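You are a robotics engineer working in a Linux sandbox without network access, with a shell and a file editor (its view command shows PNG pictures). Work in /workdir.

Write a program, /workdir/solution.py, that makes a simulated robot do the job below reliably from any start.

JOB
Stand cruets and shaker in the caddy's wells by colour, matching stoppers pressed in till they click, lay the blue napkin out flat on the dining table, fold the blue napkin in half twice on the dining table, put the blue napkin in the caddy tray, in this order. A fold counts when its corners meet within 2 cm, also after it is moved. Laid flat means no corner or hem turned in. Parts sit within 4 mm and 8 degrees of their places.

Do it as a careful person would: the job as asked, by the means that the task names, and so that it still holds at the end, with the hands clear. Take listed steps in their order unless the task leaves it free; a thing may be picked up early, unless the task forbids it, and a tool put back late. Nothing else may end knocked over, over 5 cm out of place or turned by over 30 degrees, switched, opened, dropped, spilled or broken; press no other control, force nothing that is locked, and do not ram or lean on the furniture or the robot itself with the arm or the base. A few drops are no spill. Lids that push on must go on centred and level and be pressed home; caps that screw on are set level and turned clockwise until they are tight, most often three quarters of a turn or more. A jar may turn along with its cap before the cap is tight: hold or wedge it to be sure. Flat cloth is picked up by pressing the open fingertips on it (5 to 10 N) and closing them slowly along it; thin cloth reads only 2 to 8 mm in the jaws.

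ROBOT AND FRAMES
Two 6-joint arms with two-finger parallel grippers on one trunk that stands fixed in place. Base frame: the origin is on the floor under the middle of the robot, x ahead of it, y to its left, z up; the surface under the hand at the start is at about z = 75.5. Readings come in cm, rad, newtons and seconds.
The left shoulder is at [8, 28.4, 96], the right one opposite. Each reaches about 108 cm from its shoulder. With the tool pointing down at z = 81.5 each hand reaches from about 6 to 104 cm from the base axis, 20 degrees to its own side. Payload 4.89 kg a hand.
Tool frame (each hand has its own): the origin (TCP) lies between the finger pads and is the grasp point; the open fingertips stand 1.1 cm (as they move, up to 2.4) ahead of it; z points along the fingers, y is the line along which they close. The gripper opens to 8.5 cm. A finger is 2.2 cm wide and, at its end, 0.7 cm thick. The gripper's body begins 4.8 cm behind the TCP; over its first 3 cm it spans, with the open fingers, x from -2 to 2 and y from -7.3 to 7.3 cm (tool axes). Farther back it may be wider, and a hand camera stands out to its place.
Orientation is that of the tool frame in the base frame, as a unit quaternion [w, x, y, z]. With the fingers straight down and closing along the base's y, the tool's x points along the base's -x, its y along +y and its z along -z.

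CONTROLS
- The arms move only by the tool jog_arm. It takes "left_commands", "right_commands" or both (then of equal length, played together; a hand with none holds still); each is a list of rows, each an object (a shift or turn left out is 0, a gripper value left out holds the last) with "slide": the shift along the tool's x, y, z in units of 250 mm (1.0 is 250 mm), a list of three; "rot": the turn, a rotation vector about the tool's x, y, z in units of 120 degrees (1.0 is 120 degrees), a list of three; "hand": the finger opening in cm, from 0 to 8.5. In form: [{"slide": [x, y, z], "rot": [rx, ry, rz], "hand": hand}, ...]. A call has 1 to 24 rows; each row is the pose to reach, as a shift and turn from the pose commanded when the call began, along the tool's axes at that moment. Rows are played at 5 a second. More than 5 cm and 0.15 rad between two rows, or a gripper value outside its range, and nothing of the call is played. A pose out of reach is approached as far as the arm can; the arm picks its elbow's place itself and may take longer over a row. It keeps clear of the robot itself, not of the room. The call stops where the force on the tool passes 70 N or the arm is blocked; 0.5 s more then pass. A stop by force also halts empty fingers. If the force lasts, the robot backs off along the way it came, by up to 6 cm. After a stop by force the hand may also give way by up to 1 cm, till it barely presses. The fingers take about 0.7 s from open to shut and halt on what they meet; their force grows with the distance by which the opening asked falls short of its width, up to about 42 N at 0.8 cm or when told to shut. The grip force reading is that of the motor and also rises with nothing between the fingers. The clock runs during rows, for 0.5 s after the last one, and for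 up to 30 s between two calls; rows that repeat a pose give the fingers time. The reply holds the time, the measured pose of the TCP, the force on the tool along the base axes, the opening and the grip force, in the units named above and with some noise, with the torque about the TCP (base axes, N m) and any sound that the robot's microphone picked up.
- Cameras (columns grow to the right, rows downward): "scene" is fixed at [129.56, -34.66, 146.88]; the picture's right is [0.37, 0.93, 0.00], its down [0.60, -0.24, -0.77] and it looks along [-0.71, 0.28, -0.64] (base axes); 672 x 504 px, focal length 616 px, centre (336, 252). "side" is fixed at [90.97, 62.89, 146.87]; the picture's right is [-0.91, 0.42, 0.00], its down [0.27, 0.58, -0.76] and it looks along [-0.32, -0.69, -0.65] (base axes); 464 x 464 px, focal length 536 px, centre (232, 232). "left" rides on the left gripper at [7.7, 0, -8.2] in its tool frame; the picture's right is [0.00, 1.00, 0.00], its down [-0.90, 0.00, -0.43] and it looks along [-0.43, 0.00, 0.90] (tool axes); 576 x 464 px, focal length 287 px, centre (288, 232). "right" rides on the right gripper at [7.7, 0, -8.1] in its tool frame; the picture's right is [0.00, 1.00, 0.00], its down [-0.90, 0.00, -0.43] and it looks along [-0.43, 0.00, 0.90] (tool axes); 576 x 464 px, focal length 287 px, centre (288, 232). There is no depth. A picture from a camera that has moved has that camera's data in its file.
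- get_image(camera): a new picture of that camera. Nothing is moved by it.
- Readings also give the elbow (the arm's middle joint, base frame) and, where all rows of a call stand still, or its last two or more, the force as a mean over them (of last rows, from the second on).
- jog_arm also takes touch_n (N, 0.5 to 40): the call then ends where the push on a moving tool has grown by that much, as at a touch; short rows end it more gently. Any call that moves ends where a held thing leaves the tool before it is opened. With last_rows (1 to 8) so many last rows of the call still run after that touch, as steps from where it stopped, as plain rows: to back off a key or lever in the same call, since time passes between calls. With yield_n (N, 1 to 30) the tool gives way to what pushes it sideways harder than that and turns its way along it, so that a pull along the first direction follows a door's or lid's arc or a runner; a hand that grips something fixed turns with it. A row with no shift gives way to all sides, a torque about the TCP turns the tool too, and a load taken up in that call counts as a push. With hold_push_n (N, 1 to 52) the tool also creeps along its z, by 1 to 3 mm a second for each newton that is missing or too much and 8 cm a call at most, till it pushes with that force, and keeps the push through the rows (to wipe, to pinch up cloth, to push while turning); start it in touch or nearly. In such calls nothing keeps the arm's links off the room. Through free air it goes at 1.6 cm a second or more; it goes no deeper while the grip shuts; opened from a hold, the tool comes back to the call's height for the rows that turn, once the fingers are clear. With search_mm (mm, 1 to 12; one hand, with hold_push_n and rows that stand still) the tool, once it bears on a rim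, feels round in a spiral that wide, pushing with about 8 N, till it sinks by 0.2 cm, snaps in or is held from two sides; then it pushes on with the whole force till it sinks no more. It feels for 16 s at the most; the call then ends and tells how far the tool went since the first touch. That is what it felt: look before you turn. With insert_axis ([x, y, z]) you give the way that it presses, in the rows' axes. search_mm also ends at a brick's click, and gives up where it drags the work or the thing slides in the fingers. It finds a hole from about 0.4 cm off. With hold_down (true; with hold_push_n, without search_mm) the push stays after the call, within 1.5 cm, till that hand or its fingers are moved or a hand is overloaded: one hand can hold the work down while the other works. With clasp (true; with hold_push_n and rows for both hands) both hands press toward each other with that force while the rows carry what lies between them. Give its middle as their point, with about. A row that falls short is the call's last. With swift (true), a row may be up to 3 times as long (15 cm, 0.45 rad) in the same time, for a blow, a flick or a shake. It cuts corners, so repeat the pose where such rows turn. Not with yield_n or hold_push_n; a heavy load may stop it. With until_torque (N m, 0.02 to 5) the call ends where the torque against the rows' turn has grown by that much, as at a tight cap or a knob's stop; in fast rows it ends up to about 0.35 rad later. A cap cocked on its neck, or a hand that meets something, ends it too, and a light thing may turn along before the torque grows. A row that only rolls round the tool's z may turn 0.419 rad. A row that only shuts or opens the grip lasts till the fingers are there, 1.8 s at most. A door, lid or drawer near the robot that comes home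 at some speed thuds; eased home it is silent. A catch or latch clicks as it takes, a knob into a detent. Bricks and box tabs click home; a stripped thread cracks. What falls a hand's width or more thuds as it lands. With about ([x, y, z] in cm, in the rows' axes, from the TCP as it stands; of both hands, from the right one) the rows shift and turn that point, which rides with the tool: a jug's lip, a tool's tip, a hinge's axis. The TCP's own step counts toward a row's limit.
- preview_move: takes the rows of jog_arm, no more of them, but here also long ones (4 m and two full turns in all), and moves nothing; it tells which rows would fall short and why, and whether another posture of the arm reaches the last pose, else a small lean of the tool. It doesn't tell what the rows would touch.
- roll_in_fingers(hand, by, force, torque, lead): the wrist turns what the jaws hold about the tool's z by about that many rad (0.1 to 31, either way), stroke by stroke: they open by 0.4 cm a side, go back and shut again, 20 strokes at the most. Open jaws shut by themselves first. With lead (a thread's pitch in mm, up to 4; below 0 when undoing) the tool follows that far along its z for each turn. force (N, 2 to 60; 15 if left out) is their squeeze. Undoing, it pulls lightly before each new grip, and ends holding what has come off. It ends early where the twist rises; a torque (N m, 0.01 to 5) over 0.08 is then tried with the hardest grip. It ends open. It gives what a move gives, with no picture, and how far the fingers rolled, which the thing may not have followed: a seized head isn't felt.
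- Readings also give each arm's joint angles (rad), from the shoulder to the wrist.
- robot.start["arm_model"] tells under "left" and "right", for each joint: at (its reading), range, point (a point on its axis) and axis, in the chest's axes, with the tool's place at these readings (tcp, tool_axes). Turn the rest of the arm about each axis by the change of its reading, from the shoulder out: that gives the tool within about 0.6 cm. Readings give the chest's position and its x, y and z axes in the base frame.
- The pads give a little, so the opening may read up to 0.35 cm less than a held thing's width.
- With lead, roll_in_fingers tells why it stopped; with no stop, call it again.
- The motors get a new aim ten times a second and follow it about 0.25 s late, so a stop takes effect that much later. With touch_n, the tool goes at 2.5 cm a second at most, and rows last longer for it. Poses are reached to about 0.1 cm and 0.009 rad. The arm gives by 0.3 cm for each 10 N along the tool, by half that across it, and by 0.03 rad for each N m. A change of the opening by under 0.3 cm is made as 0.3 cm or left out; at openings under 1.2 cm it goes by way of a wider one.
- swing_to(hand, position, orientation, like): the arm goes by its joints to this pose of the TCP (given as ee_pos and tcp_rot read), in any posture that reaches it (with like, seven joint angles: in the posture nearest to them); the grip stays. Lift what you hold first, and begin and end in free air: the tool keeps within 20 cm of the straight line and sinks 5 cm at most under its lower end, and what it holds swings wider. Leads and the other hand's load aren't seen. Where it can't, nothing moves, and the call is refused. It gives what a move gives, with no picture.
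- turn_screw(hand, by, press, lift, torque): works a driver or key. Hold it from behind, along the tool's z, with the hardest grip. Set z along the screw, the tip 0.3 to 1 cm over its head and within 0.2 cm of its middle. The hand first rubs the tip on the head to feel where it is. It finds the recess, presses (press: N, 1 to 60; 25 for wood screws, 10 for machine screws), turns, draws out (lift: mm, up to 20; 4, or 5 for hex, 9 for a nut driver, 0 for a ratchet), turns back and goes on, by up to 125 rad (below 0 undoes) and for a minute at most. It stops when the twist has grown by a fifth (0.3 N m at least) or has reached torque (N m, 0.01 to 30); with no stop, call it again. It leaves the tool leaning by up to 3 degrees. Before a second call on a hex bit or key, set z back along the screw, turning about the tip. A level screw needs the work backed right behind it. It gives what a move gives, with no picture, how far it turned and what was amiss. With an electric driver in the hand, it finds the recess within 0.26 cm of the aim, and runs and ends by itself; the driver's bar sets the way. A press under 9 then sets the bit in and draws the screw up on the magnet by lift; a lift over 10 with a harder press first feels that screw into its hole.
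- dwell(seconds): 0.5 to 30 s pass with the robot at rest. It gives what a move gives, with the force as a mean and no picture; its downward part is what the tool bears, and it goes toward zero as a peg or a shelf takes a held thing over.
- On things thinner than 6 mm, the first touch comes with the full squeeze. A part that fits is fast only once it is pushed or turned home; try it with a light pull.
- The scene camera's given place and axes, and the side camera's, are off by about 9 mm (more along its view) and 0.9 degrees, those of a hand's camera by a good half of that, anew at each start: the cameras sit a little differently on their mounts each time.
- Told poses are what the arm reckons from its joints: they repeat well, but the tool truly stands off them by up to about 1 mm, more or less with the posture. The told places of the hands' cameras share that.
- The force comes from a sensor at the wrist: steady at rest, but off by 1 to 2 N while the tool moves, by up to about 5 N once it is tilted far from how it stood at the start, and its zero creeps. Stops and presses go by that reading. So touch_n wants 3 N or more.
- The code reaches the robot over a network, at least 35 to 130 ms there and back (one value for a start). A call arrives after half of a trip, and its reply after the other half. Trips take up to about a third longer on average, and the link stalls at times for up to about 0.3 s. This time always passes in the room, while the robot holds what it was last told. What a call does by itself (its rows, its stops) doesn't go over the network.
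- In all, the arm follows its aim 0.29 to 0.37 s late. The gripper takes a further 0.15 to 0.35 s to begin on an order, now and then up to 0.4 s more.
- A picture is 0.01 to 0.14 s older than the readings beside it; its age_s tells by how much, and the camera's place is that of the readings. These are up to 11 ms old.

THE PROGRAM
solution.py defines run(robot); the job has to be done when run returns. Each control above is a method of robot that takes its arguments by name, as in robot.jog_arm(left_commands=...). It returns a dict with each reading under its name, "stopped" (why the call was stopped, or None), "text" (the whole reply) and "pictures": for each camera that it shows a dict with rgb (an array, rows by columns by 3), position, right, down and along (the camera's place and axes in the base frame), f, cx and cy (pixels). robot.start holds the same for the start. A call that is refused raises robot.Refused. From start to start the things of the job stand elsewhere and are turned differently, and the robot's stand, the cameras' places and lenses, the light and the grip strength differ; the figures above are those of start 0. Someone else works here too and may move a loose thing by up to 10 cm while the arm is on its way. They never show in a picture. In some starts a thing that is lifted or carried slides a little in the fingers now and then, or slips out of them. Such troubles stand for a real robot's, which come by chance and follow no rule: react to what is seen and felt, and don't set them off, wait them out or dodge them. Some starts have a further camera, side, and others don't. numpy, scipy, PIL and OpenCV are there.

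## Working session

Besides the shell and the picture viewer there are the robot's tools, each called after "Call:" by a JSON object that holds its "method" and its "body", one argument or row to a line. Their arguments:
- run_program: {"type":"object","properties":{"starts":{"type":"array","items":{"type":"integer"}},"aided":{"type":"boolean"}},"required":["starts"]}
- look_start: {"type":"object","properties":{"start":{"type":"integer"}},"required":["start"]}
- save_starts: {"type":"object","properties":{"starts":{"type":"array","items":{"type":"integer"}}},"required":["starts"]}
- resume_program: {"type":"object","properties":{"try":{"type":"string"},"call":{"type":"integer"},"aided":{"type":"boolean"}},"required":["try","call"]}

Start 0 reads:
t: 0.0
left_ee_pos: [59.5, 36.44, 103.4]
left_tcp_rot: [0.0, 0.0, 1.0, 0.0]
left_ft_force: [0.0, 0.0, 0.0]
left_torque: [0.0, 0.0, 0.0]
left_grip_width: 8.51
left_grip_force: 0.0
left_joint angles: [-0.148, 0.103, 0.0, 1.744, 1.847, 1.571, -0.148]
left_elbow: [10.41, 42.0, 138.29]
right_ee_pos: [64.09, -17.76, 107.96]
right_tcp_rot: [-0.001, 0.0, 1.0, 0.001]
right_ft_force: [0.0, 0.0, 0.0]
right_torque: [0.0, 0.0, 0.0]
right_grip_width: 8.51
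right_grip_force: 0.1
right_joint angles: [0.18, 0.3, 0.0, 1.384, 1.682, 1.569, 0.182]
right_elbow: [18.23, -39.07, 136.61]
chest position: [-0.0, 0.01, 96.01]
chest axes: [[1.0, 0.0, 0.0], [0.0, 1.0, 0.0], [0.0, 0.0, 1.0]]
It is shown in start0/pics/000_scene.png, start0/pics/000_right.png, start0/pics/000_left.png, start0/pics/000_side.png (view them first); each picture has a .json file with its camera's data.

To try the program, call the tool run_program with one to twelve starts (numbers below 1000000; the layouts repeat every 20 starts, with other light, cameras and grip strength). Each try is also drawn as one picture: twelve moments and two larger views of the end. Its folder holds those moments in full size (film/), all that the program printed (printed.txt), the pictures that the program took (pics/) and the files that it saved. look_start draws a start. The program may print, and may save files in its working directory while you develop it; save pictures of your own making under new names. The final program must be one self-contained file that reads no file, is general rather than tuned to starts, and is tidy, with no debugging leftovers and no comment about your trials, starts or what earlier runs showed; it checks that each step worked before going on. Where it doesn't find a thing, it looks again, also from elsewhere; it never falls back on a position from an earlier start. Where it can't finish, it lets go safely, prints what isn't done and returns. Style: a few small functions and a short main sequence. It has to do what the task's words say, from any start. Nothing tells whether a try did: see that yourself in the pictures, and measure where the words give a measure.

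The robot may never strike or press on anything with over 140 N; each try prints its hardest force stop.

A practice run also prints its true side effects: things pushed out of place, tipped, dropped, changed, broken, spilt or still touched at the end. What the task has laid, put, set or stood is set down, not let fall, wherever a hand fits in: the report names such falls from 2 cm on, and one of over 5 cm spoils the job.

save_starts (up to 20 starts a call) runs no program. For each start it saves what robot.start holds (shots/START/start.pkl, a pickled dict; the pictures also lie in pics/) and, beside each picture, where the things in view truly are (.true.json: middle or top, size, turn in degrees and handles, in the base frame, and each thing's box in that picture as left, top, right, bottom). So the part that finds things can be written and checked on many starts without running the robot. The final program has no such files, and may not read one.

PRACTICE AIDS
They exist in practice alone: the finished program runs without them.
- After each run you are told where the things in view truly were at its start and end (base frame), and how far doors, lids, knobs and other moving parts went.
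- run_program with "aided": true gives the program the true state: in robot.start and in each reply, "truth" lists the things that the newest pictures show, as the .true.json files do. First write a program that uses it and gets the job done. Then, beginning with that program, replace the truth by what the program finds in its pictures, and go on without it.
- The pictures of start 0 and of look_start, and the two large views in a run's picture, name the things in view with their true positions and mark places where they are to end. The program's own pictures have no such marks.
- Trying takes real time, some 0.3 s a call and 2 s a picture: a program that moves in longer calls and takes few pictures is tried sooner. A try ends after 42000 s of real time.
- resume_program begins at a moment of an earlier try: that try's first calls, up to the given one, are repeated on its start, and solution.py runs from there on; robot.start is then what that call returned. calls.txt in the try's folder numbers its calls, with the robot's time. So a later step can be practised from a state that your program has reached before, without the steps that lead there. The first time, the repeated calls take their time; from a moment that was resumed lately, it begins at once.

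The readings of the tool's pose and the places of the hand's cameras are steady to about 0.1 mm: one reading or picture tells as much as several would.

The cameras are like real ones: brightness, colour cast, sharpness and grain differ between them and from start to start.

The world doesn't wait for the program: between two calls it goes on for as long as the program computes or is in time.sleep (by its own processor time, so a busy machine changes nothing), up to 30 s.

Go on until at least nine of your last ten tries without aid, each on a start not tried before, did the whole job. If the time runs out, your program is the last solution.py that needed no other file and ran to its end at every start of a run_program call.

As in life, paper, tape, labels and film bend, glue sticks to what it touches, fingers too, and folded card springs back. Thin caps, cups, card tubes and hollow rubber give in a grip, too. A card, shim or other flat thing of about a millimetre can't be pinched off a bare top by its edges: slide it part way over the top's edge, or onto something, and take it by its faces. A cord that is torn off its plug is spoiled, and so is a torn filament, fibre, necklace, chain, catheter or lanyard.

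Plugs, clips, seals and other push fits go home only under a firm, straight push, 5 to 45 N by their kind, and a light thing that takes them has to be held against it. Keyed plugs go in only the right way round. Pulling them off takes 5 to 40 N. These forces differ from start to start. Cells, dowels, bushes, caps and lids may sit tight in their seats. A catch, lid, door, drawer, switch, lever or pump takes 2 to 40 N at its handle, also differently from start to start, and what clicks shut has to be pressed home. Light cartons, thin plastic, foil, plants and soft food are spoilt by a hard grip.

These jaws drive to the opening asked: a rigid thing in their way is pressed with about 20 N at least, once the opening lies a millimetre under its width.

```bash
cd /workdir; ls -laR . | head -100; nproc; free -g; python3 -V; pip list 2>/dev/null
```

```text
.:
total 16
drwxr-xr-x  4 agent agent 4096 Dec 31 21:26 .
drwxr-xr-x 22 root  root  4096 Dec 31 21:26 ..
drwxr-xr-x  2 agent agent 4096 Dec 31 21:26 pics
drwxr-xr-x  3 agent agent 4096 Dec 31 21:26 start0

./pics:
total 8
drwxr-xr-x 2 agent agent 4096 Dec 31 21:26 .
drwxr-xr-x 4 agent agent 4096 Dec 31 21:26 ..

./start0:
total 12
drwxr-xr-x 3 agent agent 4096 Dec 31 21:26 .
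drwxr-xr-x 4 agent agent 4096 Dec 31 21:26 ..
drwxr-xr-x 2 agent agent 4096 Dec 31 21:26 pics

./start0/pics:
total 1704
drwxr-xr-x 2 agent agent   4096 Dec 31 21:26 .
drwxr-xr-x 3 agent agent   4096 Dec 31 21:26 ..
-rw-r--r-- 1 agent agent    194 Jan  1  1970 000_left.json
-rw-r--r-- 1 agent agent 408601 Jan  1  1970 000_left.png
-rw-r--r-- 1 agent agent    192 Jan  1  1970 000_right.json
-rw-r--r-- 1 agent agent 410120 Jan  1  1970 000_right.png
-rw-r--r-- 1 agent agent    195 Jan  1  1970 000_scene.json
-rw-r--r-- 1 agent agent 545404 Jan  1  1970 000_scene.png
-rw-r--r-- 1 agent agent    196 Jan  1  1970 000_side.json
-rw-r--r-- 1 agent agent 347774 Jan  1  1970 000_side.png
2
               total        used        free      shared  buff/cache   available
Mem:               3           0           3           0           0           3
Swap:              0           0           0
Python 3.13.15
```

View /workdir/start0/pics/000_scene.png

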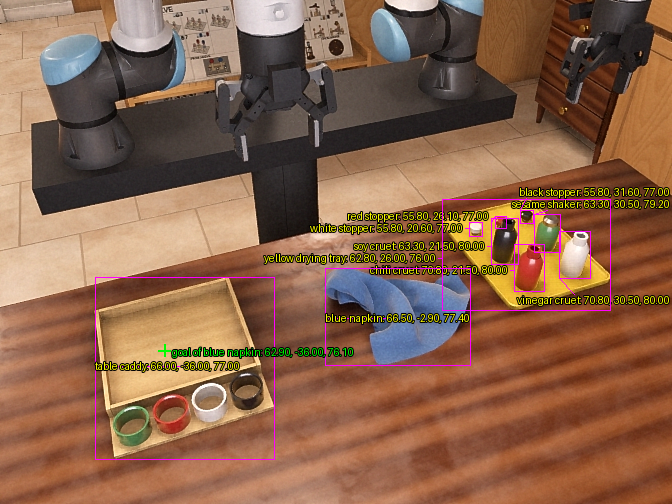

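View /workdir/start0/pics/000_right.png

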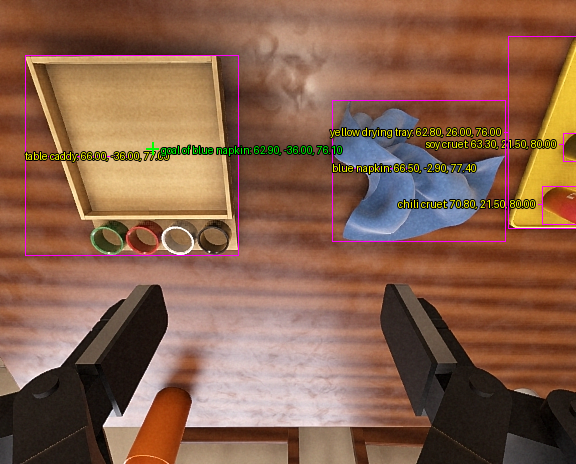

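View /workdir/start0/pics/000_left.png

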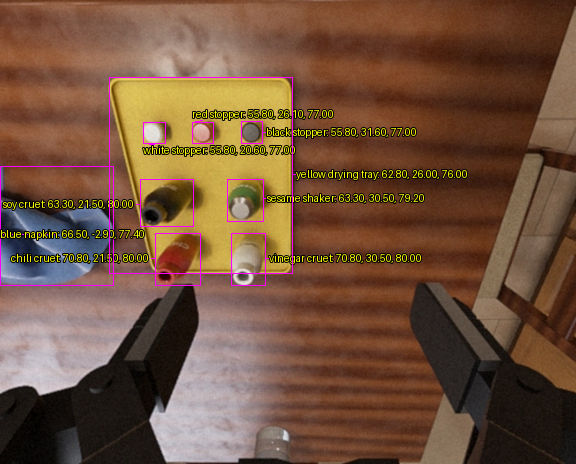

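View /workdir/start0/pics/000_side.png

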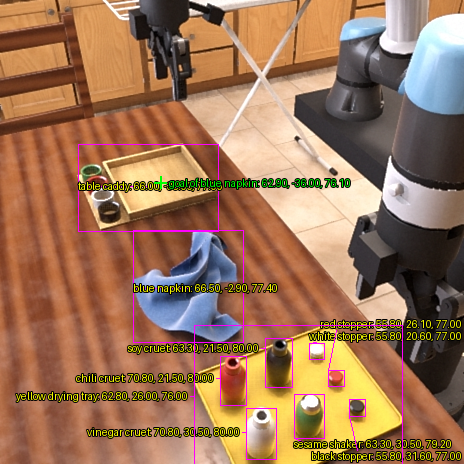

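Call:
{"method": "save_starts", "body": {
  "starts": [0,1,2,3,4,5,6,7,8,9,10,11,12,13,14,15,16,17,18,19]
}}

```text
shots/0: start.pkl, pics/000_scene.true.json, pics/000_right.true.json, pics/000_left.true.json, pics/000_side.true.json
shots/1: start.pkl, pics/000_scene.true.json, pics/000_right.true.json, pics/000_left.true.json, pics/000_side.true.json
shots/2: start.pkl, pics/000_scene.true.json, pics/000_right.true.json, pics/000_left.true.json, pics/000_side.true.json
shots/3: start.pkl, pics/000_scene.true.json, pics/000_right.true.json, pics/000_left.true.json, pics/000_side.true.json
shots/4: start.pkl, pics/000_scene.true.json, pics/000_right.true.json, pics/000_left.true.json, pics/000_side.true.json
shots/5: start.pkl, pics/000_scene.true.json, pics/000_right.true.json, pics/000_left.true.json, pics/000_side.true.json
shots/6: start.pkl, pics/000_scene.true.json, pics/000_right.true.json, pics/000_left.true.json, pics/000_side.true.json
shots/7: start.pkl, pics/000_scene.true.json, pics/000_right.true.json, pics/000_left.true.json, pics/000_side.true.json
shots/8: start.pkl, pics/000_scene.true.json, pics/000_right.true.json, pics/000_left.true.json, pics/000_side.true.json
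shots/9: start.pkl, pics/000_scene.true.json, pics/000_right.true.json, pics/000_left.true.json, pics/000_side.true.json
shots/10: start.pkl, pics/000_scene.true.json, pics/000_right.true.json, pics/000_left.true.json, pics/000_side.true.json
shots/11: start.pkl, pics/000_scene.true.json, pics/000_right.true.json, pics/000_left.true.json, pics/000_side.true.json
shots/12: start.pkl, pics/000_scene.true.json, pics/000_right.true.json, pics/000_left.true.json, pics/000_side.true.json
shots/13: start.pkl, pics/000_scene.true.json, pics/000_right.true.json, pics/000_left.true.json, pics/000_side.true.json
shots/14: start.pkl, pics/000_scene.true.json, pics/000_right.true.json, pics/000_left.true.json, pics/000_side.true.json
shots/15: start.pkl, pics/000_scene.true.json, pics/000_right.true.json, pics/000_left.true.json, pics/000_side.true.json
shots/16: start.pkl, pics/000_scene.true.json, pics/000_right.true.json, pics/000_left.true.json, pics/000_side.true.json
shots/17: start.pkl, pics/000_scene.true.json, pics/000_right.true.json, pics/000_left.true.json, pics/000_side.true.json
shots/18: start.pkl, pics/000_scene.true.json, pics/000_right.true.json, pics/000_left.true.json, pics/000_side.true.json
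shots/19: start.pkl, pics/000_scene.true.json, pics/000_right.true.json, pics/000_left.true.json, pics/000_side.true.json
```

```bash
cd /workdir; cat start0/pics/*.json; echo; python3 -c "
import numpy, scipy, cv2, PIL
print(numpy.__version__, scipy.__version__, cv2.__version__, PIL.__version__)
"; python3 -c "import matplotlib" ; python3 -c "import mujoco"; python3 -c "import torch";  python3 -c "import sklearn"; which gcc g++ cc clang; df -h /workdir /tmp
```

```text
{"position": [51.8, 36.49, 111.55], "right": [0.0008, 1.0, -0.0005], "down": [0.9026, -0.0005, 0.4304], "along": [0.4304, -0.0008, -0.9026], "f": 287.4, "cx": 288.0, "cy": 232.0, "age_s": 0.032}{"position": [56.37, -17.71, 116.15], "right": [0.0011, 1.0, 0.0008], "down": [0.903, -0.0014, 0.4296], "along": [0.4296, 0.0003, -0.903], "f": 287.4, "cx": 288.0, "cy": 232.0, "age_s": 0.035}{"position": [129.56, -34.66, 146.88], "right": [0.3689, 0.9295, 0.0], "down": [0.5963, -0.2367, -0.7671], "along": [-0.713, 0.283, -0.6415], "f": 616.1, "cx": 336.0, "cy": 252.0, "age_s": 0.049}{"position": [90.97, 62.89, 146.87], "right": [-0.9059, 0.4235, 0.0], "down": [0.2734, 0.5847, -0.7638], "along": [-0.3235, -0.6919, -0.6455], "f": 536.4, "cx": 232.0, "cy": 232.0, "age_s": 0.045}
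2.3.5 1.16.1 4.12.0 12.3.0
Filesystem      Size  Used Avail Use% Mounted on
/dev/vda        252G  1.5G   80G   2% /
/dev/vda        252G  1.5G   80G   2% /Traceback (most recent call last):
  File "<string>", line 1, in <module>
    import matplotlib
ModuleNotFoundError: No module named 'matplotlib'
Traceback (most recent call last):
  File "<string>", line 1, in <module>
    import torch
ModuleNotFoundError: No module named 'torch'
Traceback (most recent call last):
  File "<string>", line 1, in <module>
    import sklearn
ModuleNotFoundError: No module named 'sklearn'
which: no gcc in (/usr/local/sbin:/usr/local/bin:/usr/sbin:/usr/bin:/sbin:/bin)
which: no g++ in (/usr/local/sbin:/usr/local/bin:/usr/sbin:/usr/bin:/sbin:/bin)
which: no cc in (/usr/local/sbin:/usr/local/bin:/usr/sbin:/usr/bin:/sbin:/bin)
which: no clang in (/usr/local/sbin:/usr/local/bin:/usr/sbin:/usr/bin:/sbin:/bin)
```

```bash
cd /workdir; python3 -c "
import mujoco; print(mujoco.__version__)"; ls shots/0 shots/0/pics; for c in scene left right side; do cat shots/0/pics/000_$c.true.json; echo; echo; done; python3 -c "
import pickle
s=pickle.load(open('shots/0/start.pkl','rb'))
for k,v in s.items():
    if k=='pictures':
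        for c,p in v.items(): print(c,{a:(b if a!='rgb' else b.shape) for a,b in p.items()})
    else: print(repr(k),repr(v))
"
```

```text
3.10.0
shots/0:
pics
start.pkl

shots/0/pics:
000_left.json
000_left.png
000_left.true.json
000_right.json
000_right.png
000_right.true.json
000_scene.json
000_scene.png
000_scene.true.json
000_side.json
000_side.png
000_side.true.json
{"time_s": 0.0, "things": [{"name": "table caddy", "centre": [66.0, -36.0, 77.0], "size": [21.6, 26.2, 3.0], "yaw": -90.0, "tilt": 0, "foot_top_z": [75.5, 78.5], "box": [95, 277, 274, 459]}, {"name": "soy cruet", "centre": [63.3, 21.5, 80.0], "size": [3.8, 3.8, 8.0], "yaw": -90.0, "tilt": 0, "foot_top_z": [76.0, 84.0], "box": [491, 218, 518, 264]}, {"name": "vinegar cruet", "centre": [70.8, 30.5, 80.0], "size": [3.8, 3.8, 8.0], "yaw": -90.0, "tilt": 0, "foot_top_z": [76.0, 84.0], "box": [559, 231, 590, 278]}, {"name": "chili cruet", "centre": [70.8, 21.5, 80.0], "size": [3.8, 3.8, 8.0], "yaw": -90.0, "tilt": 0, "foot_top_z": [76.0, 84.0], "box": [514, 244, 544, 291]}, {"name": "sesame shaker", "centre": [63.3, 30.5, 79.2], "size": [3.8, 3.8, 6.4], "yaw": -90.0, "tilt": 0, "foot_top_z": [76.0, 82.4], "box": [534, 214, 560, 252]}, {"name": "black stopper", "centre": [55.8, 31.6, 77.0], "size": [2.2, 2.1, 2.0], "yaw": -90.0, "tilt": 0, "foot_top_z": [76.0, 78.0], "box": [520, 210, 533, 223]}, {"name": "white stopper", "centre": [55.8, 20.6, 77.0], "size": [2.2, 2.1, 2.0], "yaw": -90.0, "tilt": 0, "foot_top_z": [76.0, 78.0], "box": [469, 222, 482, 236]}, {"name": "red stopper", "centre": [55.8, 26.1, 77.0], "size": [2.2, 2.1, 2.0], "yaw": -90.0, "tilt": 0, "foot_top_z": [76.0, 78.0], "box": [495, 216, 506, 228]}, {"name": "blue napkin", "centre": [66.5, -2.9, 77.4], "corners": [[57.6, -9.1, 75.7], [77.2,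 -8.7, 75.6], [76.3, 4.3, 75.8], [64.3, 11.3, 77.3]], "top_z": 81.7, "own_corners": [[57.6, -9.1, 75.7], [60.0, -0.1, 75.6], [64.3, 11.3, 77.3], [77.2, -8.7, 75.6]], "lies_open": 0.33, "box": [325, 268, 470, 365]}, {"name": "dining table", "top": [85.0, -5.0, 75.5], "size": [136.0, 80.0], "yaw": 90.0}, {"name": "caddy tray", "top": [62.9, -36.0, 76.1], "size": [20.0, 18.6], "yaw": -90.0}, {"name": "yellow drying tray", "centre": [62.8, 26.0, 76.0], "size": [20.0, 25.0, 1.1], "yaw": -90.0, "tilt": 0, "foot_top_z": [75.5, 76.6], "box": [442, 199, 610, 310]}]}

{"time_s": 0.0, "things": [{"name": "table caddy", "centre": [66.0, -36.0, 77.0], "size": [21.6, 26.2, 3.0], "yaw": -90.0, "tilt": 0, "foot_top_z": [75.5, 78.5]}, {"name": "soy cruet", "centre": [63.3, 21.5, 80.0], "size": [3.8, 3.8, 8.0], "yaw": -90.0, "tilt": 0, "foot_top_z": [76.0, 84.0], "box": [140, 179, 193, 226]}, {"name": "vinegar cruet", "centre": [70.8, 30.5, 80.0], "size": [3.8, 3.8, 8.0], "yaw": -90.0, "tilt": 0, "foot_top_z": [76.0, 84.0], "box": [231, 233, 265, 285]}, {"name": "chili cruet", "centre": [70.8, 21.5, 80.0], "size": [3.8, 3.8, 8.0], "yaw": -90.0, "tilt": 0, "foot_top_z": [76.0, 84.0], "box": [155, 233, 200, 285]}, {"name": "sesame shaker", "centre": [63.3, 30.5, 79.2], "size": [3.8, 3.8, 6.4], "yaw": -90.0, "tilt": 0, "foot_top_z": [76.0, 82.4], "box": [227, 179, 263, 221]}, {"name": "black stopper", "centre": [55.8, 31.6, 77.0], "size": [2.2, 2.1, 2.0], "yaw": -90.0, "tilt": 0, "foot_top_z": [76.0, 78.0], "box": [241, 121, 262, 143]}, {"name": "white stopper", "centre": [55.8, 20.6, 77.0], "size": [2.2, 2.1, 2.0], "yaw": -90.0, "tilt": 0, "foot_top_z": [76.0, 78.0], "box": [143, 122, 165, 143]}, {"name": "red stopper", "centre": [55.8, 26.1, 77.0], "size": [2.2, 2.1, 2.0], "yaw": -90.0, "tilt":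 0, "foot_top_z": [76.0, 78.0], "box": [192, 122, 213, 143]}, {"name": "blue napkin", "centre": [66.5, -2.9, 77.4], "corners": [[57.6, -9.1, 75.7], [77.2, -8.7, 75.6], [76.3, 4.3, 75.8], [64.3, 11.3, 77.3]], "top_z": 81.7, "own_corners": [[57.6, -9.1, 75.7], [60.0, -0.1, 75.6], [64.3, 11.3, 77.3], [77.2, -8.7, 75.6]], "lies_open": 0.33, "box": [0, 166, 113, 285]}, {"name": "dining table", "top": [85.0, -5.0, 75.5], "size": [136.0, 80.0], "yaw": 90.0}, {"name": "caddy tray", "top": [62.9, -36.0, 76.1], "size": [20.0, 18.6], "yaw": -90.0}, {"name": "yellow drying tray", "centre": [62.8, 26.0, 76.0], "size": [20.0, 25.0, 1.1], "yaw": -90.0, "tilt": 0, "foot_top_z": [75.5, 76.6], "box": [109, 77, 292, 273]}]}

{"time_s": 0.0, "things": [{"name": "table caddy", "centre": [66.0, -36.0, 77.0], "size": [21.6, 26.2, 3.0], "yaw": -90.0, "tilt": 0, "foot_top_z": [75.5, 78.5], "box": [25, 55, 238, 255]}, {"name": "soy cruet", "centre": [63.3, 21.5, 80.0], "size": [3.8, 3.8, 8.0], "yaw": -90.0, "tilt": 0, "foot_top_z": [76.0, 84.0], "box": [563, 133, 576, 161]}, {"name": "vinegar cruet", "centre": [70.8, 30.5, 80.0], "size": [3.8, 3.8, 8.0], "yaw": -90.0, "tilt": 0, "foot_top_z": [76.0, 84.0]}, {"name": "chili cruet", "centre": [70.8, 21.5, 80.0], "size": [3.8, 3.8, 8.0], "yaw": -90.0, "tilt": 0, "foot_top_z": [76.0, 84.0], "box": [542, 186, 576, 224]}, {"name": "sesame shaker", "centre": [63.3, 30.5, 79.2], "size": [3.8, 3.8, 6.4], "yaw": -90.0, "tilt": 0, "foot_top_z": [76.0, 82.4]}, {"name": "black stopper", "centre": [55.8, 31.6, 77.0], "size": [2.2, 2.1, 2.0], "yaw": -90.0, "tilt": 0, "foot_top_z": [76.0, 78.0]}, {"name": "white stopper", "centre": [55.8, 20.6, 77.0], "size": [2.2, 2.1, 2.0], "yaw": -90.0, "tilt": 0, "foot_top_z": [76.0, 78.0]}, {"name": "red stopper", "centre":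 [55.8, 26.1, 77.0], "size": [2.2, 2.1, 2.0], "yaw": -90.0, "tilt": 0, "foot_top_z": [76.0, 78.0]}, {"name": "blue napkin", "centre": [66.5, -2.9, 77.4], "corners": [[57.6, -9.1, 75.7], [77.2, -8.7, 75.6], [76.3, 4.3, 75.8], [64.3, 11.3, 77.3]], "top_z": 81.7, "own_corners": [[57.6, -9.1, 75.7], [60.0, -0.1, 75.6], [64.3, 11.3, 77.3], [77.2, -8.7, 75.6]], "lies_open": 0.33, "box": [332, 100, 505, 241]}, {"name": "dining table", "top": [85.0, -5.0, 75.5], "size": [136.0, 80.0], "yaw": 90.0}, {"name": "caddy tray", "top": [62.9, -36.0, 76.1], "size": [20.0, 18.6], "yaw": -90.0}, {"name": "yellow drying tray", "centre": [62.8, 26.0, 76.0], "size": [20.0, 25.0, 1.1], "yaw": -90.0, "tilt": 0, "foot_top_z": [75.5, 76.6], "box": [508, 36, 576, 228]}]}

{"time_s": 0.0, "things": [{"name": "table caddy", "centre": [66.0, -36.0, 77.0], "size": [21.6, 26.2, 3.0], "yaw": -90.0, "tilt": 0, "foot_top_z": [75.5, 78.5], "box": [78, 144, 218, 231]}, {"name": "soy cruet", "centre": [63.3, 21.5, 80.0], "size": [3.8, 3.8, 8.0], "yaw": -90.0, "tilt": 0, "foot_top_z": [76.0, 84.0], "box": [265, 338, 292, 387]}, {"name": "vinegar cruet", "centre": [70.8, 30.5, 80.0], "size": [3.8, 3.8, 8.0], "yaw": -90.0, "tilt": 0, "foot_top_z": [76.0, 84.0], "box": [246, 408, 276, 459]}, {"name": "chili cruet", "centre": [70.8, 21.5, 80.0], "size": [3.8, 3.8, 8.0], "yaw": -90.0, "tilt": 0, "foot_top_z": [76.0, 84.0], "box": [220, 356, 246, 405]}, {"name": "sesame shaker", "centre": [63.3, 30.5, 79.2], "size": [3.8, 3.8, 6.4], "yaw": -90.0, "tilt": 0, "foot_top_z": [76.0, 82.4], "box": [294, 394, 324, 438]}, {"name": "black stopper", "centre": [55.8, 31.6, 77.0], "size": [2.2, 2.1, 2.0], "yaw": -90.0, "tilt": 0, "foot_top_z": [76.0, 78.0], "box": [349, 399, 365, 416]}, {"name": "white stopper", "centre": [55.8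, 20.6, 77.0], "size": [2.2, 2.1, 2.0], "yaw": -90.0, "tilt": 0, "foot_top_z": [76.0, 78.0], "box": [309, 343, 324, 359]}, {"name": "red stopper", "centre": [55.8, 26.1, 77.0], "size": [2.2, 2.1, 2.0], "yaw": -90.0, "tilt": 0, "foot_top_z": [76.0, 78.0], "box": [328, 370, 344, 386]}, {"name": "blue napkin", "centre": [66.5, -2.9, 77.4], "corners": [[57.6, -9.1, 75.7], [77.2, -8.7, 75.6], [76.3, 4.3, 75.8], [64.3, 11.3, 77.3]], "top_z": 81.7, "own_corners": [[57.6, -9.1, 75.7], [60.0, -0.1, 75.6], [64.3, 11.3, 77.3], [77.2, -8.7, 75.6]], "lies_open": 0.33, "box": [133, 230, 243, 342]}, {"name": "dining table", "top": [85.0, -5.0, 75.5], "size": [136.0, 80.0], "yaw": 90.0}, {"name": "caddy tray", "top": [62.9, -36.0, 76.1], "size": [20.0, 18.6], "yaw": -90.0}, {"name": "yellow drying tray", "centre": [62.8, 26.0, 76.0], "size": [20.0, 25.0, 1.1], "yaw": -90.0, "tilt": 0, "foot_top_z": [75.5, 76.6], "box": [194, 325, 402, 464]}]}

'stopped' None
'text' 't: 0.0\nleft_ee_pos: [59.5, 36.44, 103.4]\nleft_tcp_rot: [0.0, 0.0, 1.0, 0.0]\nleft_ft_force: [0.0, 0.0, 0.0]\nleft_torque: [0.0, 0.0, 0.0]\nleft_grip_width: 8.51\nleft_grip_force: 0.0\nleft_joint angles: [-0.148, 0.103, 0.0, 1.744, 1.847, 1.571, -0.148]\nleft_elbow: [10.41, 42.0, 138.29]\nright_ee_pos: [64.09, -17.76, 107.96]\nright_tcp_rot: [-0.001, 0.0, 1.0, 0.001]\nright_ft_force: [0.0, 0.0, 0.0]\nright_torque: [0.0, 0.0, 0.0]\nright_grip_width: 8.51\nright_grip_force: 0.1\nright_joint angles: [0.18, 0.3, 0.0, 1.384, 1.682, 1.569, 0.182]\nright_elbow: [18.23, -39.07, 136.61]\nchest position: [-0.0, 0.01, 96.01]\nchest axes: [[1.0, 0.0, 0.0], [0.0, 1.0, 0.0], [0.0, 0.0, 1.0]]'
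't' 0.0
'left_ee_pos' [59.5, 36.44, 103.4]
'left_tcp_rot' [0.0, 0.0, 1.0, 0.0]
'left_ft_force' [0.0, 0.0, 0.0]
'left_torque' [0.0, 0.0, 0.0]
'left_grip_width' 8.51
'left_grip_force' 0.0
'left_joint angles' [-0.148, 0.103, 0.0, 1.744, 1.847, 1.571, -0.148]
'left_elbow' [10.41, 42.0, 138.29]
'right_ee_pos' [64.09, -17.76, 107.96]
'right_tcp_rot' [-0.001, 0.0, 1.0, 0.001]
'right_ft_force' [0.0, 0.0, 0.0]
'right_torque' [0.0, 0.0, 0.0]
'right_grip_width' 8.51
'right_grip_force' 0.1
'right_joint angles' [0.18, 0.3, 0.0, 1.384, 1.682, 1.569, 0.182]
'right_elbow' [18.23, -39.07, 136.61]
'chest position' [-0.0, 0.01, 96.01]
'chest axes' [[1.0, 0.0, 0.0], [0.0, 1.0, 0.0], [0.0, 0.0, 1.0]]
scene {'position': array([129.56, -34.66, 146.88]), 'right': array([0.3689, 0.9295, 0.    ]), 'down': array([ 0.5963, -0.2367, -0.7671]), 'along': array([-0.713 ,  0.283 , -0.6415]), 'f': 616.1, 'cx': 336.0, 'cy': 252.0, 'age_s': 0.049, 'rgb': (504, 672, 3)}
right {'position': array([ 56.37, -17.71, 116.15]), 'right': array([1.1e-03, 1.0e+00, 8.0e-04]), 'down': array([ 0.903 , -0.0014,  0.4296]), 'along': array([ 4.296e-01,  3.000e-04, -9.030e-01]), 'f': 287.4, 'cx': 288.0, 'cy': 232.0, 'age_s': 0.035, 'rgb': (464, 576, 3)}
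left {'position': array([ 51.8 ,  36.49, 111.55]), 'right': array([ 8.e-04,  1.e+00, -5.e-04]), 'down': array([ 9.026e-01, -5.000e-04,  4.304e-01]), 'along': array([ 4.304e-01, -8.000e-04, -9.026e-01]), 'f': 287.4, 'cx': 288.0, 'cy': 232.0, 'age_s': 0.032, 'rgb': (464, 576, 3)}
side {'position': array([ 90.97,  62.89, 146.87]), 'right': array([-0.9059,  0.4235,  0.    ]), 'down': array([ 0.2734,  0.5847, -0.7638]), 'along': array([-0.3235, -0.6919, -0.6455]), 'f': 536.4, 'cx': 232.0, 'cy': 232.0, 'age_s': 0.045, 'rgb': (464, 464, 3)}
'arm_model' {'left': {'at': [-0.14835, 0.1028, 0.0, 1.74376, 1.84656, 1.57062, -0.14853], 'range': [[-2.96706, 2.96706], [-1.65806, 1.95477], [0.0, 0.0], [0.03491, 2.86234], [-1.15192, 4.76475], [-2.96706, 2.96706], [-3.05433, 3.05433]], 'point': [[6.0, 42.0, 0.0], [8.04, 28.35, 0.0], [8.04, 28.35, 0.0], [10.42, 41.95, 42.28], [47.72, 47.52, 31.61], [49.6, 34.96, 31.61], [59.49, 36.44, 21.61]], 'axis': [[0.0, 0.0, -1.0], [-0.1477, 0.989, 0.0], [0.0, 0.0, 0.0], [-0.1477, 0.989, 0.0], [0.1477, -0.989, 0.0], [0.989, 0.1477, 0.0001], [-0.0001, 0.0002, 1.0]], 'slides': [False, False, False, False, False, False, False], 'tcp': [59.49, 36.44, 7.4], 'tool_axes': [[-1.0, 0.0002, -0.0001], [0.0002, 1.0, -0.0002], [0.0001, -0.0002, -1.0]]}, 'right': {'at': [0.18047, 0.3002, 0.0, 1.3837, 1.6832, 1.56957, 0.18117], 'range': [[-2.96706, 2.96706], [-1.65806, 1.95477], [0.0, 0.0], [0.03491, 2.86234], [-1.15192, 4.76475], [-2.96706, 2.96706], [-3.05433, 3.05433]], 'point': [[6.0, -42.0, 0.0], [3.52, -28.42, 0.0], [3.52, -28.42, 0.0], [18.24, -39.06, 40.6], [56.56, -32.06, 36.17], [54.28, -19.57, 36.17], [64.1, -17.76, 26.16]], 'axis': [[0.0, 0.0, 1.0], [-0.1795, 0.9838, 0.0], [0.0, 0.0, 0.0], [-0.1795, 0.9838, 0.0], [0.1795, -0.9838, 0.0], [-0.9838, -0.1795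, 0.0008], [-0.001, 0.0011, -1.0]], 'slides': [False, False, False, False, False, False, False], 'tcp': [64.09, -17.75, 11.96], 'tool_axes': [[-1.0, 0.0007, 0.001], [0.0007, 1.0, 0.0011], [-0.001, 0.0011, -1.0]]}}
```

```bash
cd /workdir; mkdir -p dev; cat > dev/summ.py <<'E'
import json,pickle,sys,numpy as np
for s in map(int,sys.argv[1:]):
    st=pickle.load(open(f'shots/{s}/start.pkl','rb'))
    T={}
    for c in st['pictures']:
        for t in json.load(open(f'shots/{s}/pics/000_{c}.true.json'))['things']: T.setdefault(t['name'],t)
    print('==',s,list(st['pictures']),st['left_ee_pos'],st['right_ee_pos'],st['pictures']['scene']['position'],st['pictures']['scene']['f'],st['pictures']['left']['f'])
    for n,t in T.items():
        if 'napkin' in n: print('  ',n,t['centre'],t['own_corners'],t['top_z'],t['lies_open'])
        elif 'stopper' in n or 'cruet' in n or 'shaker' in n: print('  ',n,t['centre'],t['size'],end=';')
        else: print('  ',n,t.get('centre',t.get('top')),t['size'],t['yaw'])
E
python3 dev/summ.py 0 1 2 3 4 5 6 7 8 9
python3 - <<'E'
from PIL import Image
for k in range(2):
    W=Image.new('RGB',(504*4,378*3))
    for i in range(10):
        W.paste(Image.open(f'/workdir/shots/{k*10+i}/pics/000_scene.png').resize((504,378)),((i%4)*504,(i//4)*378))
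    W.save(f'/workdir/dev/m{k}.png')
E
```

```text
== 0 ['scene', 'right', 'left', 'side'] [59.5, 36.44, 103.4] [64.09, -17.76, 107.96] [129.56 -34.66 146.88] 616.1 287.4
   table caddy [66.0, -36.0, 77.0] [21.6, 26.2, 3.0] -90.0
   soy cruet [63.3, 21.5, 80.0] [3.8, 3.8, 8.0];   vinegar cruet [70.8, 30.5, 80.0] [3.8, 3.8, 8.0];   chili cruet [70.8, 21.5, 80.0] [3.8, 3.8, 8.0];   sesame shaker [63.3, 30.5, 79.2] [3.8, 3.8, 6.4];   black stopper [55.8, 31.6, 77.0] [2.2, 2.1, 2.0];   white stopper [55.8, 20.6, 77.0] [2.2, 2.1, 2.0];   red stopper [55.8, 26.1, 77.0] [2.2, 2.1, 2.0];   blue napkin [66.5, -2.9, 77.4] [[57.6, -9.1, 75.7], [60.0, -0.1, 75.6], [64.3, 11.3, 77.3], [77.2, -8.7, 75.6]] 81.7 0.33
   dining table [85.0, -5.0, 75.5] [136.0, 80.0] 90.0
   caddy tray [62.9, -36.0, 76.1] [20.0, 18.6] -90.0
   yellow drying tray [62.8, 26.0, 76.0] [20.0, 25.0, 1.1] -90.0
== 1 ['scene', 'right', 'left', 'side'] [69.64, 33.76, 103.7] [69.81, -22.13, 100.31] [111.2   20.21 166.95] 605.0 287.4
   table caddy [66.2, -32.2, 77.0] [21.6, 26.2, 3.0] -87.0
   soy cruet [66.9, 27.5, 80.0] [3.8, 3.8, 8.0];   vinegar cruet [75.1, 35.9, 80.0] [3.8, 3.8, 8.0];   chili cruet [74.4, 26.9, 80.0] [3.8, 3.8, 8.0];   sesame shaker [67.6, 36.5, 79.2] [3.8, 3.8, 6.4];   black stopper [60.2, 38.0, 77.0] [2.2, 2.1, 2.0];   white stopper [59.4, 27.0, 77.0] [2.2, 2.1, 2.0];   red stopper [59.8, 32.5, 77.0] [2.2, 2.1, 2.0];   blue napkin [66.5, 2.1, 77.4] [[57.6, -4.1, 75.7], [60.0, 4.9, 75.6], [64.3, 16.3, 77.3], [77.2, -3.7, 75.6]] 81.7 0.33
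   dining table [85.0, 0.0, 75.5] [136.0, 80.0] 90.0
   caddy tray [63.1, -32.3, 76.1] [20.0, 18.6] -87.0
   yellow drying tray [66.8, 32.0, 76.0] [20.0, 25.0, 1.1] -94.0
== 2 ['scene', 'right', 'left', 'side'] [61.35, 28.09, 104.99] [58.35, -26.0, 105.82] [ 95.85  74.27 186.15] 692.4 287.4
   table caddy [76.0, -36.0, 77.0] [21.6, 26.2, 3.0] -90.0
   soy cruet [74.6, 22.7, 80.0] [3.8, 3.8, 8.0];   vinegar cruet [82.2, 31.7, 80.0] [3.8, 3.8, 8.0];   chili cruet [82.1, 22.7, 80.0] [3.8, 3.8, 8.0];   sesame shaker [74.7, 31.7, 79.2] [3.8, 3.8, 6.4];   black stopper [67.2, 32.8, 77.0] [2.2, 2.1, 2.0];   white stopper [67.1, 21.8, 77.0] [2.2, 2.1, 2.0];   red stopper [67.2, 27.3, 77.0] [2.2, 2.1, 2.0];   blue napkin [76.5, -2.9, 77.4] [[67.6, -9.1, 75.7], [70.0, -0.1, 75.6], [74.3, 11.3, 77.3], [87.2, -8.7, 75.6]] 81.7 0.33
   dining table [95.0, -5.0, 75.5] [136.0, 80.0] 90.0
   caddy tray [72.9, -36.0, 76.1] [20.0, 18.6] -90.0
   yellow drying tray [74.2, 27.2, 76.0] [20.0, 25.0, 1.1] -91.0
== 3 ['scene', 'right', 'left', 'side'] [62.81, 31.62, 108.03] [67.11, -17.41, 101.2] [125.46 -27.83 154.86] 613.4 287.4
   table caddy [65.7, -36.7, 77.0] [21.6, 26.2, 3.0] -91.0
   soy cruet [63.9, 22.6, 80.0] [3.8, 3.8, 8.0];   vinegar cruet [73.2, 29.8, 80.0] [3.8, 3.8, 8.0];   chili cruet [71.3, 21.0, 80.0] [3.8, 3.8, 8.0];   sesame shaker [65.8, 31.4, 79.2] [3.8, 3.8, 6.4];   black stopper [58.7, 34.0, 77.0] [2.2, 2.1, 2.0];   white stopper [56.4, 23.2, 77.0] [2.2, 2.1, 2.0];   red stopper [57.6, 28.6, 77.0] [2.2, 2.1, 2.0];   blue napkin [66.5, -2.9, 77.4] [[57.6, -9.1, 75.7], [60.0, -0.1, 75.6], [64.3, 11.3, 77.3], [77.2, -8.7, 75.6]] 81.7 0.33
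   dining table [85.0, -5.0, 75.5] [136.0, 80.0] 90.0
   caddy tray [62.6, -36.6, 76.1] [20.0, 18.6] -91.0
   yellow drying tray [64.4, 27.1, 76.0] [20.0, 25.0, 1.1] -102.0
== 4 ['scene', 'right', 'left', 'side'] [59.86, 22.97, 106.71] [61.93, -28.58, 106.31] [ 93.42  34.85 167.85] 510.1 287.4
   table caddy [65.8, -36.9, 77.0] [21.6, 26.2, 3.0] -92.0
   soy cruet [65.0, 22.8, 80.0] [3.8, 3.8, 8.0];   vinegar cruet [72.9, 31.5, 80.0] [3.8, 3.8, 8.0];   chili cruet [72.5, 22.5, 80.0] [3.8, 3.8, 8.0];   sesame shaker [65.4, 31.8, 79.2] [3.8, 3.8, 6.4];   black stopper [57.9, 33.2, 77.0] [2.2, 2.1, 2.0];   white stopper [57.4, 22.2, 77.0] [2.2, 2.1, 2.0];   red stopper [57.7, 27.7, 77.0] [2.2, 2.1, 2.0];   blue napkin [66.5, -2.9, 77.4] [[57.6, -9.1, 75.7], [60.0, -0.1, 75.6], [64.3, 11.3, 77.3], [77.2, -8.7, 75.6]] 81.7 0.33
   dining table [85.0, -5.0, 75.5] [136.0, 80.0] 90.0
   caddy tray [62.7, -36.8, 76.1] [20.0, 18.6] -92.0
   yellow drying tray [64.7, 27.4, 76.0] [20.0, 25.0, 1.1] -93.0
== 5 ['scene', 'right', 'left', 'side'] [51.59, 21.92, 109.61] [66.99, -25.68, 100.15] [ 60.86  64.9  142.69] 513.8 287.4
   table caddy [64.9, -42.2, 77.0] [21.6, 26.2, 3.0] -93.0
   soy cruet [63.0, 17.6, 80.0] [3.8, 3.8, 8.0];   vinegar cruet [71.4, 25.8, 80.0] [3.8, 3.8, 8.0];   chili cruet [70.5, 16.9, 80.0] [3.8, 3.8, 8.0];   sesame shaker [63.9, 26.6, 79.2] [3.8, 3.8, 6.4];   black stopper [56.5, 28.3, 77.0] [2.2, 2.1, 2.0];   white stopper [55.4, 17.4, 77.0] [2.2, 2.1, 2.0];   red stopper [56.0, 22.9, 77.0] [2.2, 2.1, 2.0];   blue napkin [66.5, -7.9, 77.4] [[57.6, -14.1, 75.7], [60.0, -5.1, 75.6], [64.3, 6.3, 77.3], [77.2, -13.7, 75.6]] 81.7 0.33
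   dining table [85.0, -10.0, 75.5] [136.0, 80.0] 90.0
   caddy tray [61.8, -42.1, 76.1] [20.0, 18.6] -93.0
   yellow drying tray [62.9, 22.2, 76.0] [20.0, 25.0, 1.1] -96.0
== 6 ['scene', 'right', 'left', 'side'] [55.99, 25.15, 107.39] [53.84, -15.56, 100.1] [ 77.22  68.81 141.31] 550.6 287.4
   table caddy [65.4, -36.8, 77.0] [21.6, 26.2, 3.0] -88.0
   soy cruet [66.0, 21.6, 80.0] [3.8, 3.8, 8.0];   vinegar cruet [71.4, 32.0, 80.0] [3.8, 3.8, 8.0];   chili cruet [73.4, 23.2, 80.0] [3.8, 3.8, 8.0];   sesame shaker [64.1, 30.3, 79.2] [3.8, 3.8, 6.4];   black stopper [56.5, 29.7, 77.0] [2.2, 2.1, 2.0];   white stopper [58.9, 18.9, 77.0] [2.2, 2.1, 2.0];   red stopper [57.7, 24.3, 77.0] [2.2, 2.1, 2.0];   blue napkin [66.5, -2.9, 77.4] [[57.6, -9.1, 75.7], [60.0, -0.1, 75.6], [64.3, 11.3, 77.3], [77.2, -8.7, 75.6]] 81.7 0.33
   dining table [85.0, -5.0, 75.5] [136.0, 80.0] 90.0
   caddy tray [62.3, -36.9, 76.1] [20.0, 18.6] -88.0
   yellow drying tray [64.6, 25.8, 76.0] [20.0, 25.0, 1.1] -77.0
== 7 ['scene', 'right', 'left', 'side'] [55.02, 32.66, 100.23] [57.76, -20.29, 108.61] [ 95.38  70.44 137.17] 570.5 287.4
   table caddy [69.8, -31.9, 77.0] [21.6, 26.2, 3.0] -91.0
   soy cruet [71.5, 26.7, 80.0] [3.8, 3.8, 8.0];   vinegar cruet [78.4, 36.2, 80.0] [3.8, 3.8, 8.0];   chili cruet [79.0, 27.2, 80.0] [3.8, 3.8, 8.0];   sesame shaker [70.9, 35.7, 79.2] [3.8, 3.8, 6.4];   black stopper [63.3, 36.2, 77.0] [2.2, 2.1, 2.0];   white stopper [64.1, 25.2, 77.0] [2.2, 2.1, 2.0];   red stopper [63.7, 30.7, 77.0] [2.2, 2.1, 2.0];   blue napkin [71.5, 2.1, 77.4] [[62.6, -4.1, 75.7], [65.0, 4.9, 75.6], [69.3, 16.3, 77.3], [82.2, -3.7, 75.6]] 81.7 0.33
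   dining table [90.0, 0.0, 75.5] [136.0, 80.0] 90.0
   caddy tray [66.7, -31.9, 76.1] [20.0, 18.6] -91.0
   yellow drying tray [70.7, 31.2, 76.0] [20.0, 25.0, 1.1] -86.0
== 8 ['scene', 'right', 'left', 'side'] [52.54, 19.59, 108.59] [58.67, -19.8, 107.51] [110.07  47.24 149.73] 567.2 287.4
   table caddy [76.0, -41.0, 77.0] [21.6, 26.2, 3.0] -90.0
   soy cruet [76.2, 16.9, 80.0] [3.8, 3.8, 8.0];   vinegar cruet [84.3, 25.4, 80.0] [3.8, 3.8, 8.0];   chili cruet [83.7, 16.4, 80.0] [3.8, 3.8, 8.0];   sesame shaker [76.8, 25.9, 79.2] [3.8, 3.8, 6.4];   black stopper [69.3, 27.3, 77.0] [2.2, 2.1, 2.0];   white stopper [68.7, 16.4, 77.0] [2.2, 2.1, 2.0];   red stopper [69.0, 21.9, 77.0] [2.2, 2.1, 2.0];   blue napkin [76.5, -7.9, 77.4] [[67.6, -14.1, 75.7], [70.0, -5.1, 75.6], [74.3, 6.3, 77.3], [87.2, -13.7, 75.6]] 81.7 0.33
   dining table [95.0, -10.0, 75.5] [136.0, 80.0] 90.0
   caddy tray [72.9, -41.0, 76.1] [20.0, 18.6] -90.0
   yellow drying tray [76.0, 21.4, 76.0] [20.0, 25.0, 1.1] -94.0
== 9 ['scene', 'right', 'left', 'side'] [53.14, 17.88, 107.71] [53.02, -26.7, 110.16] [ 72.45  52.23 150.55] 509.5 287.4
   table caddy [64.9, -46.1, 77.0] [21.6, 26.2, 3.0] -90.0
   soy cruet [65.6, 12.5, 80.0] [3.8, 3.8, 8.0];   vinegar cruet [72.7, 21.9, 80.0] [3.8, 3.8, 8.0];   chili cruet [73.1, 12.9, 80.0] [3.8, 3.8, 8.0];   sesame shaker [65.2, 21.5, 79.2] [3.8, 3.8, 6.4];   black stopper [57.6, 22.1, 77.0] [2.2, 2.1, 2.0];   white stopper [58.2, 11.1, 77.0] [2.2, 2.1, 2.0];   red stopper [57.9, 16.6, 77.0] [2.2, 2.1, 2.0];   blue napkin [66.5, -12.9, 77.4] [[57.6, -19.1, 75.7], [60.0, -10.1, 75.6], [64.3, 1.3, 77.3], [77.2, -18.7, 75.6]] 81.7 0.33
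   dining table [85.0, -15.0, 75.5] [136.0, 80.0] 90.0
   caddy tray [61.8, -46.1, 76.1] [20.0, 18.6] -90.0
   yellow drying tray [64.9, 17.0, 76.0] [20.0, 25.0, 1.1] -87.0
```

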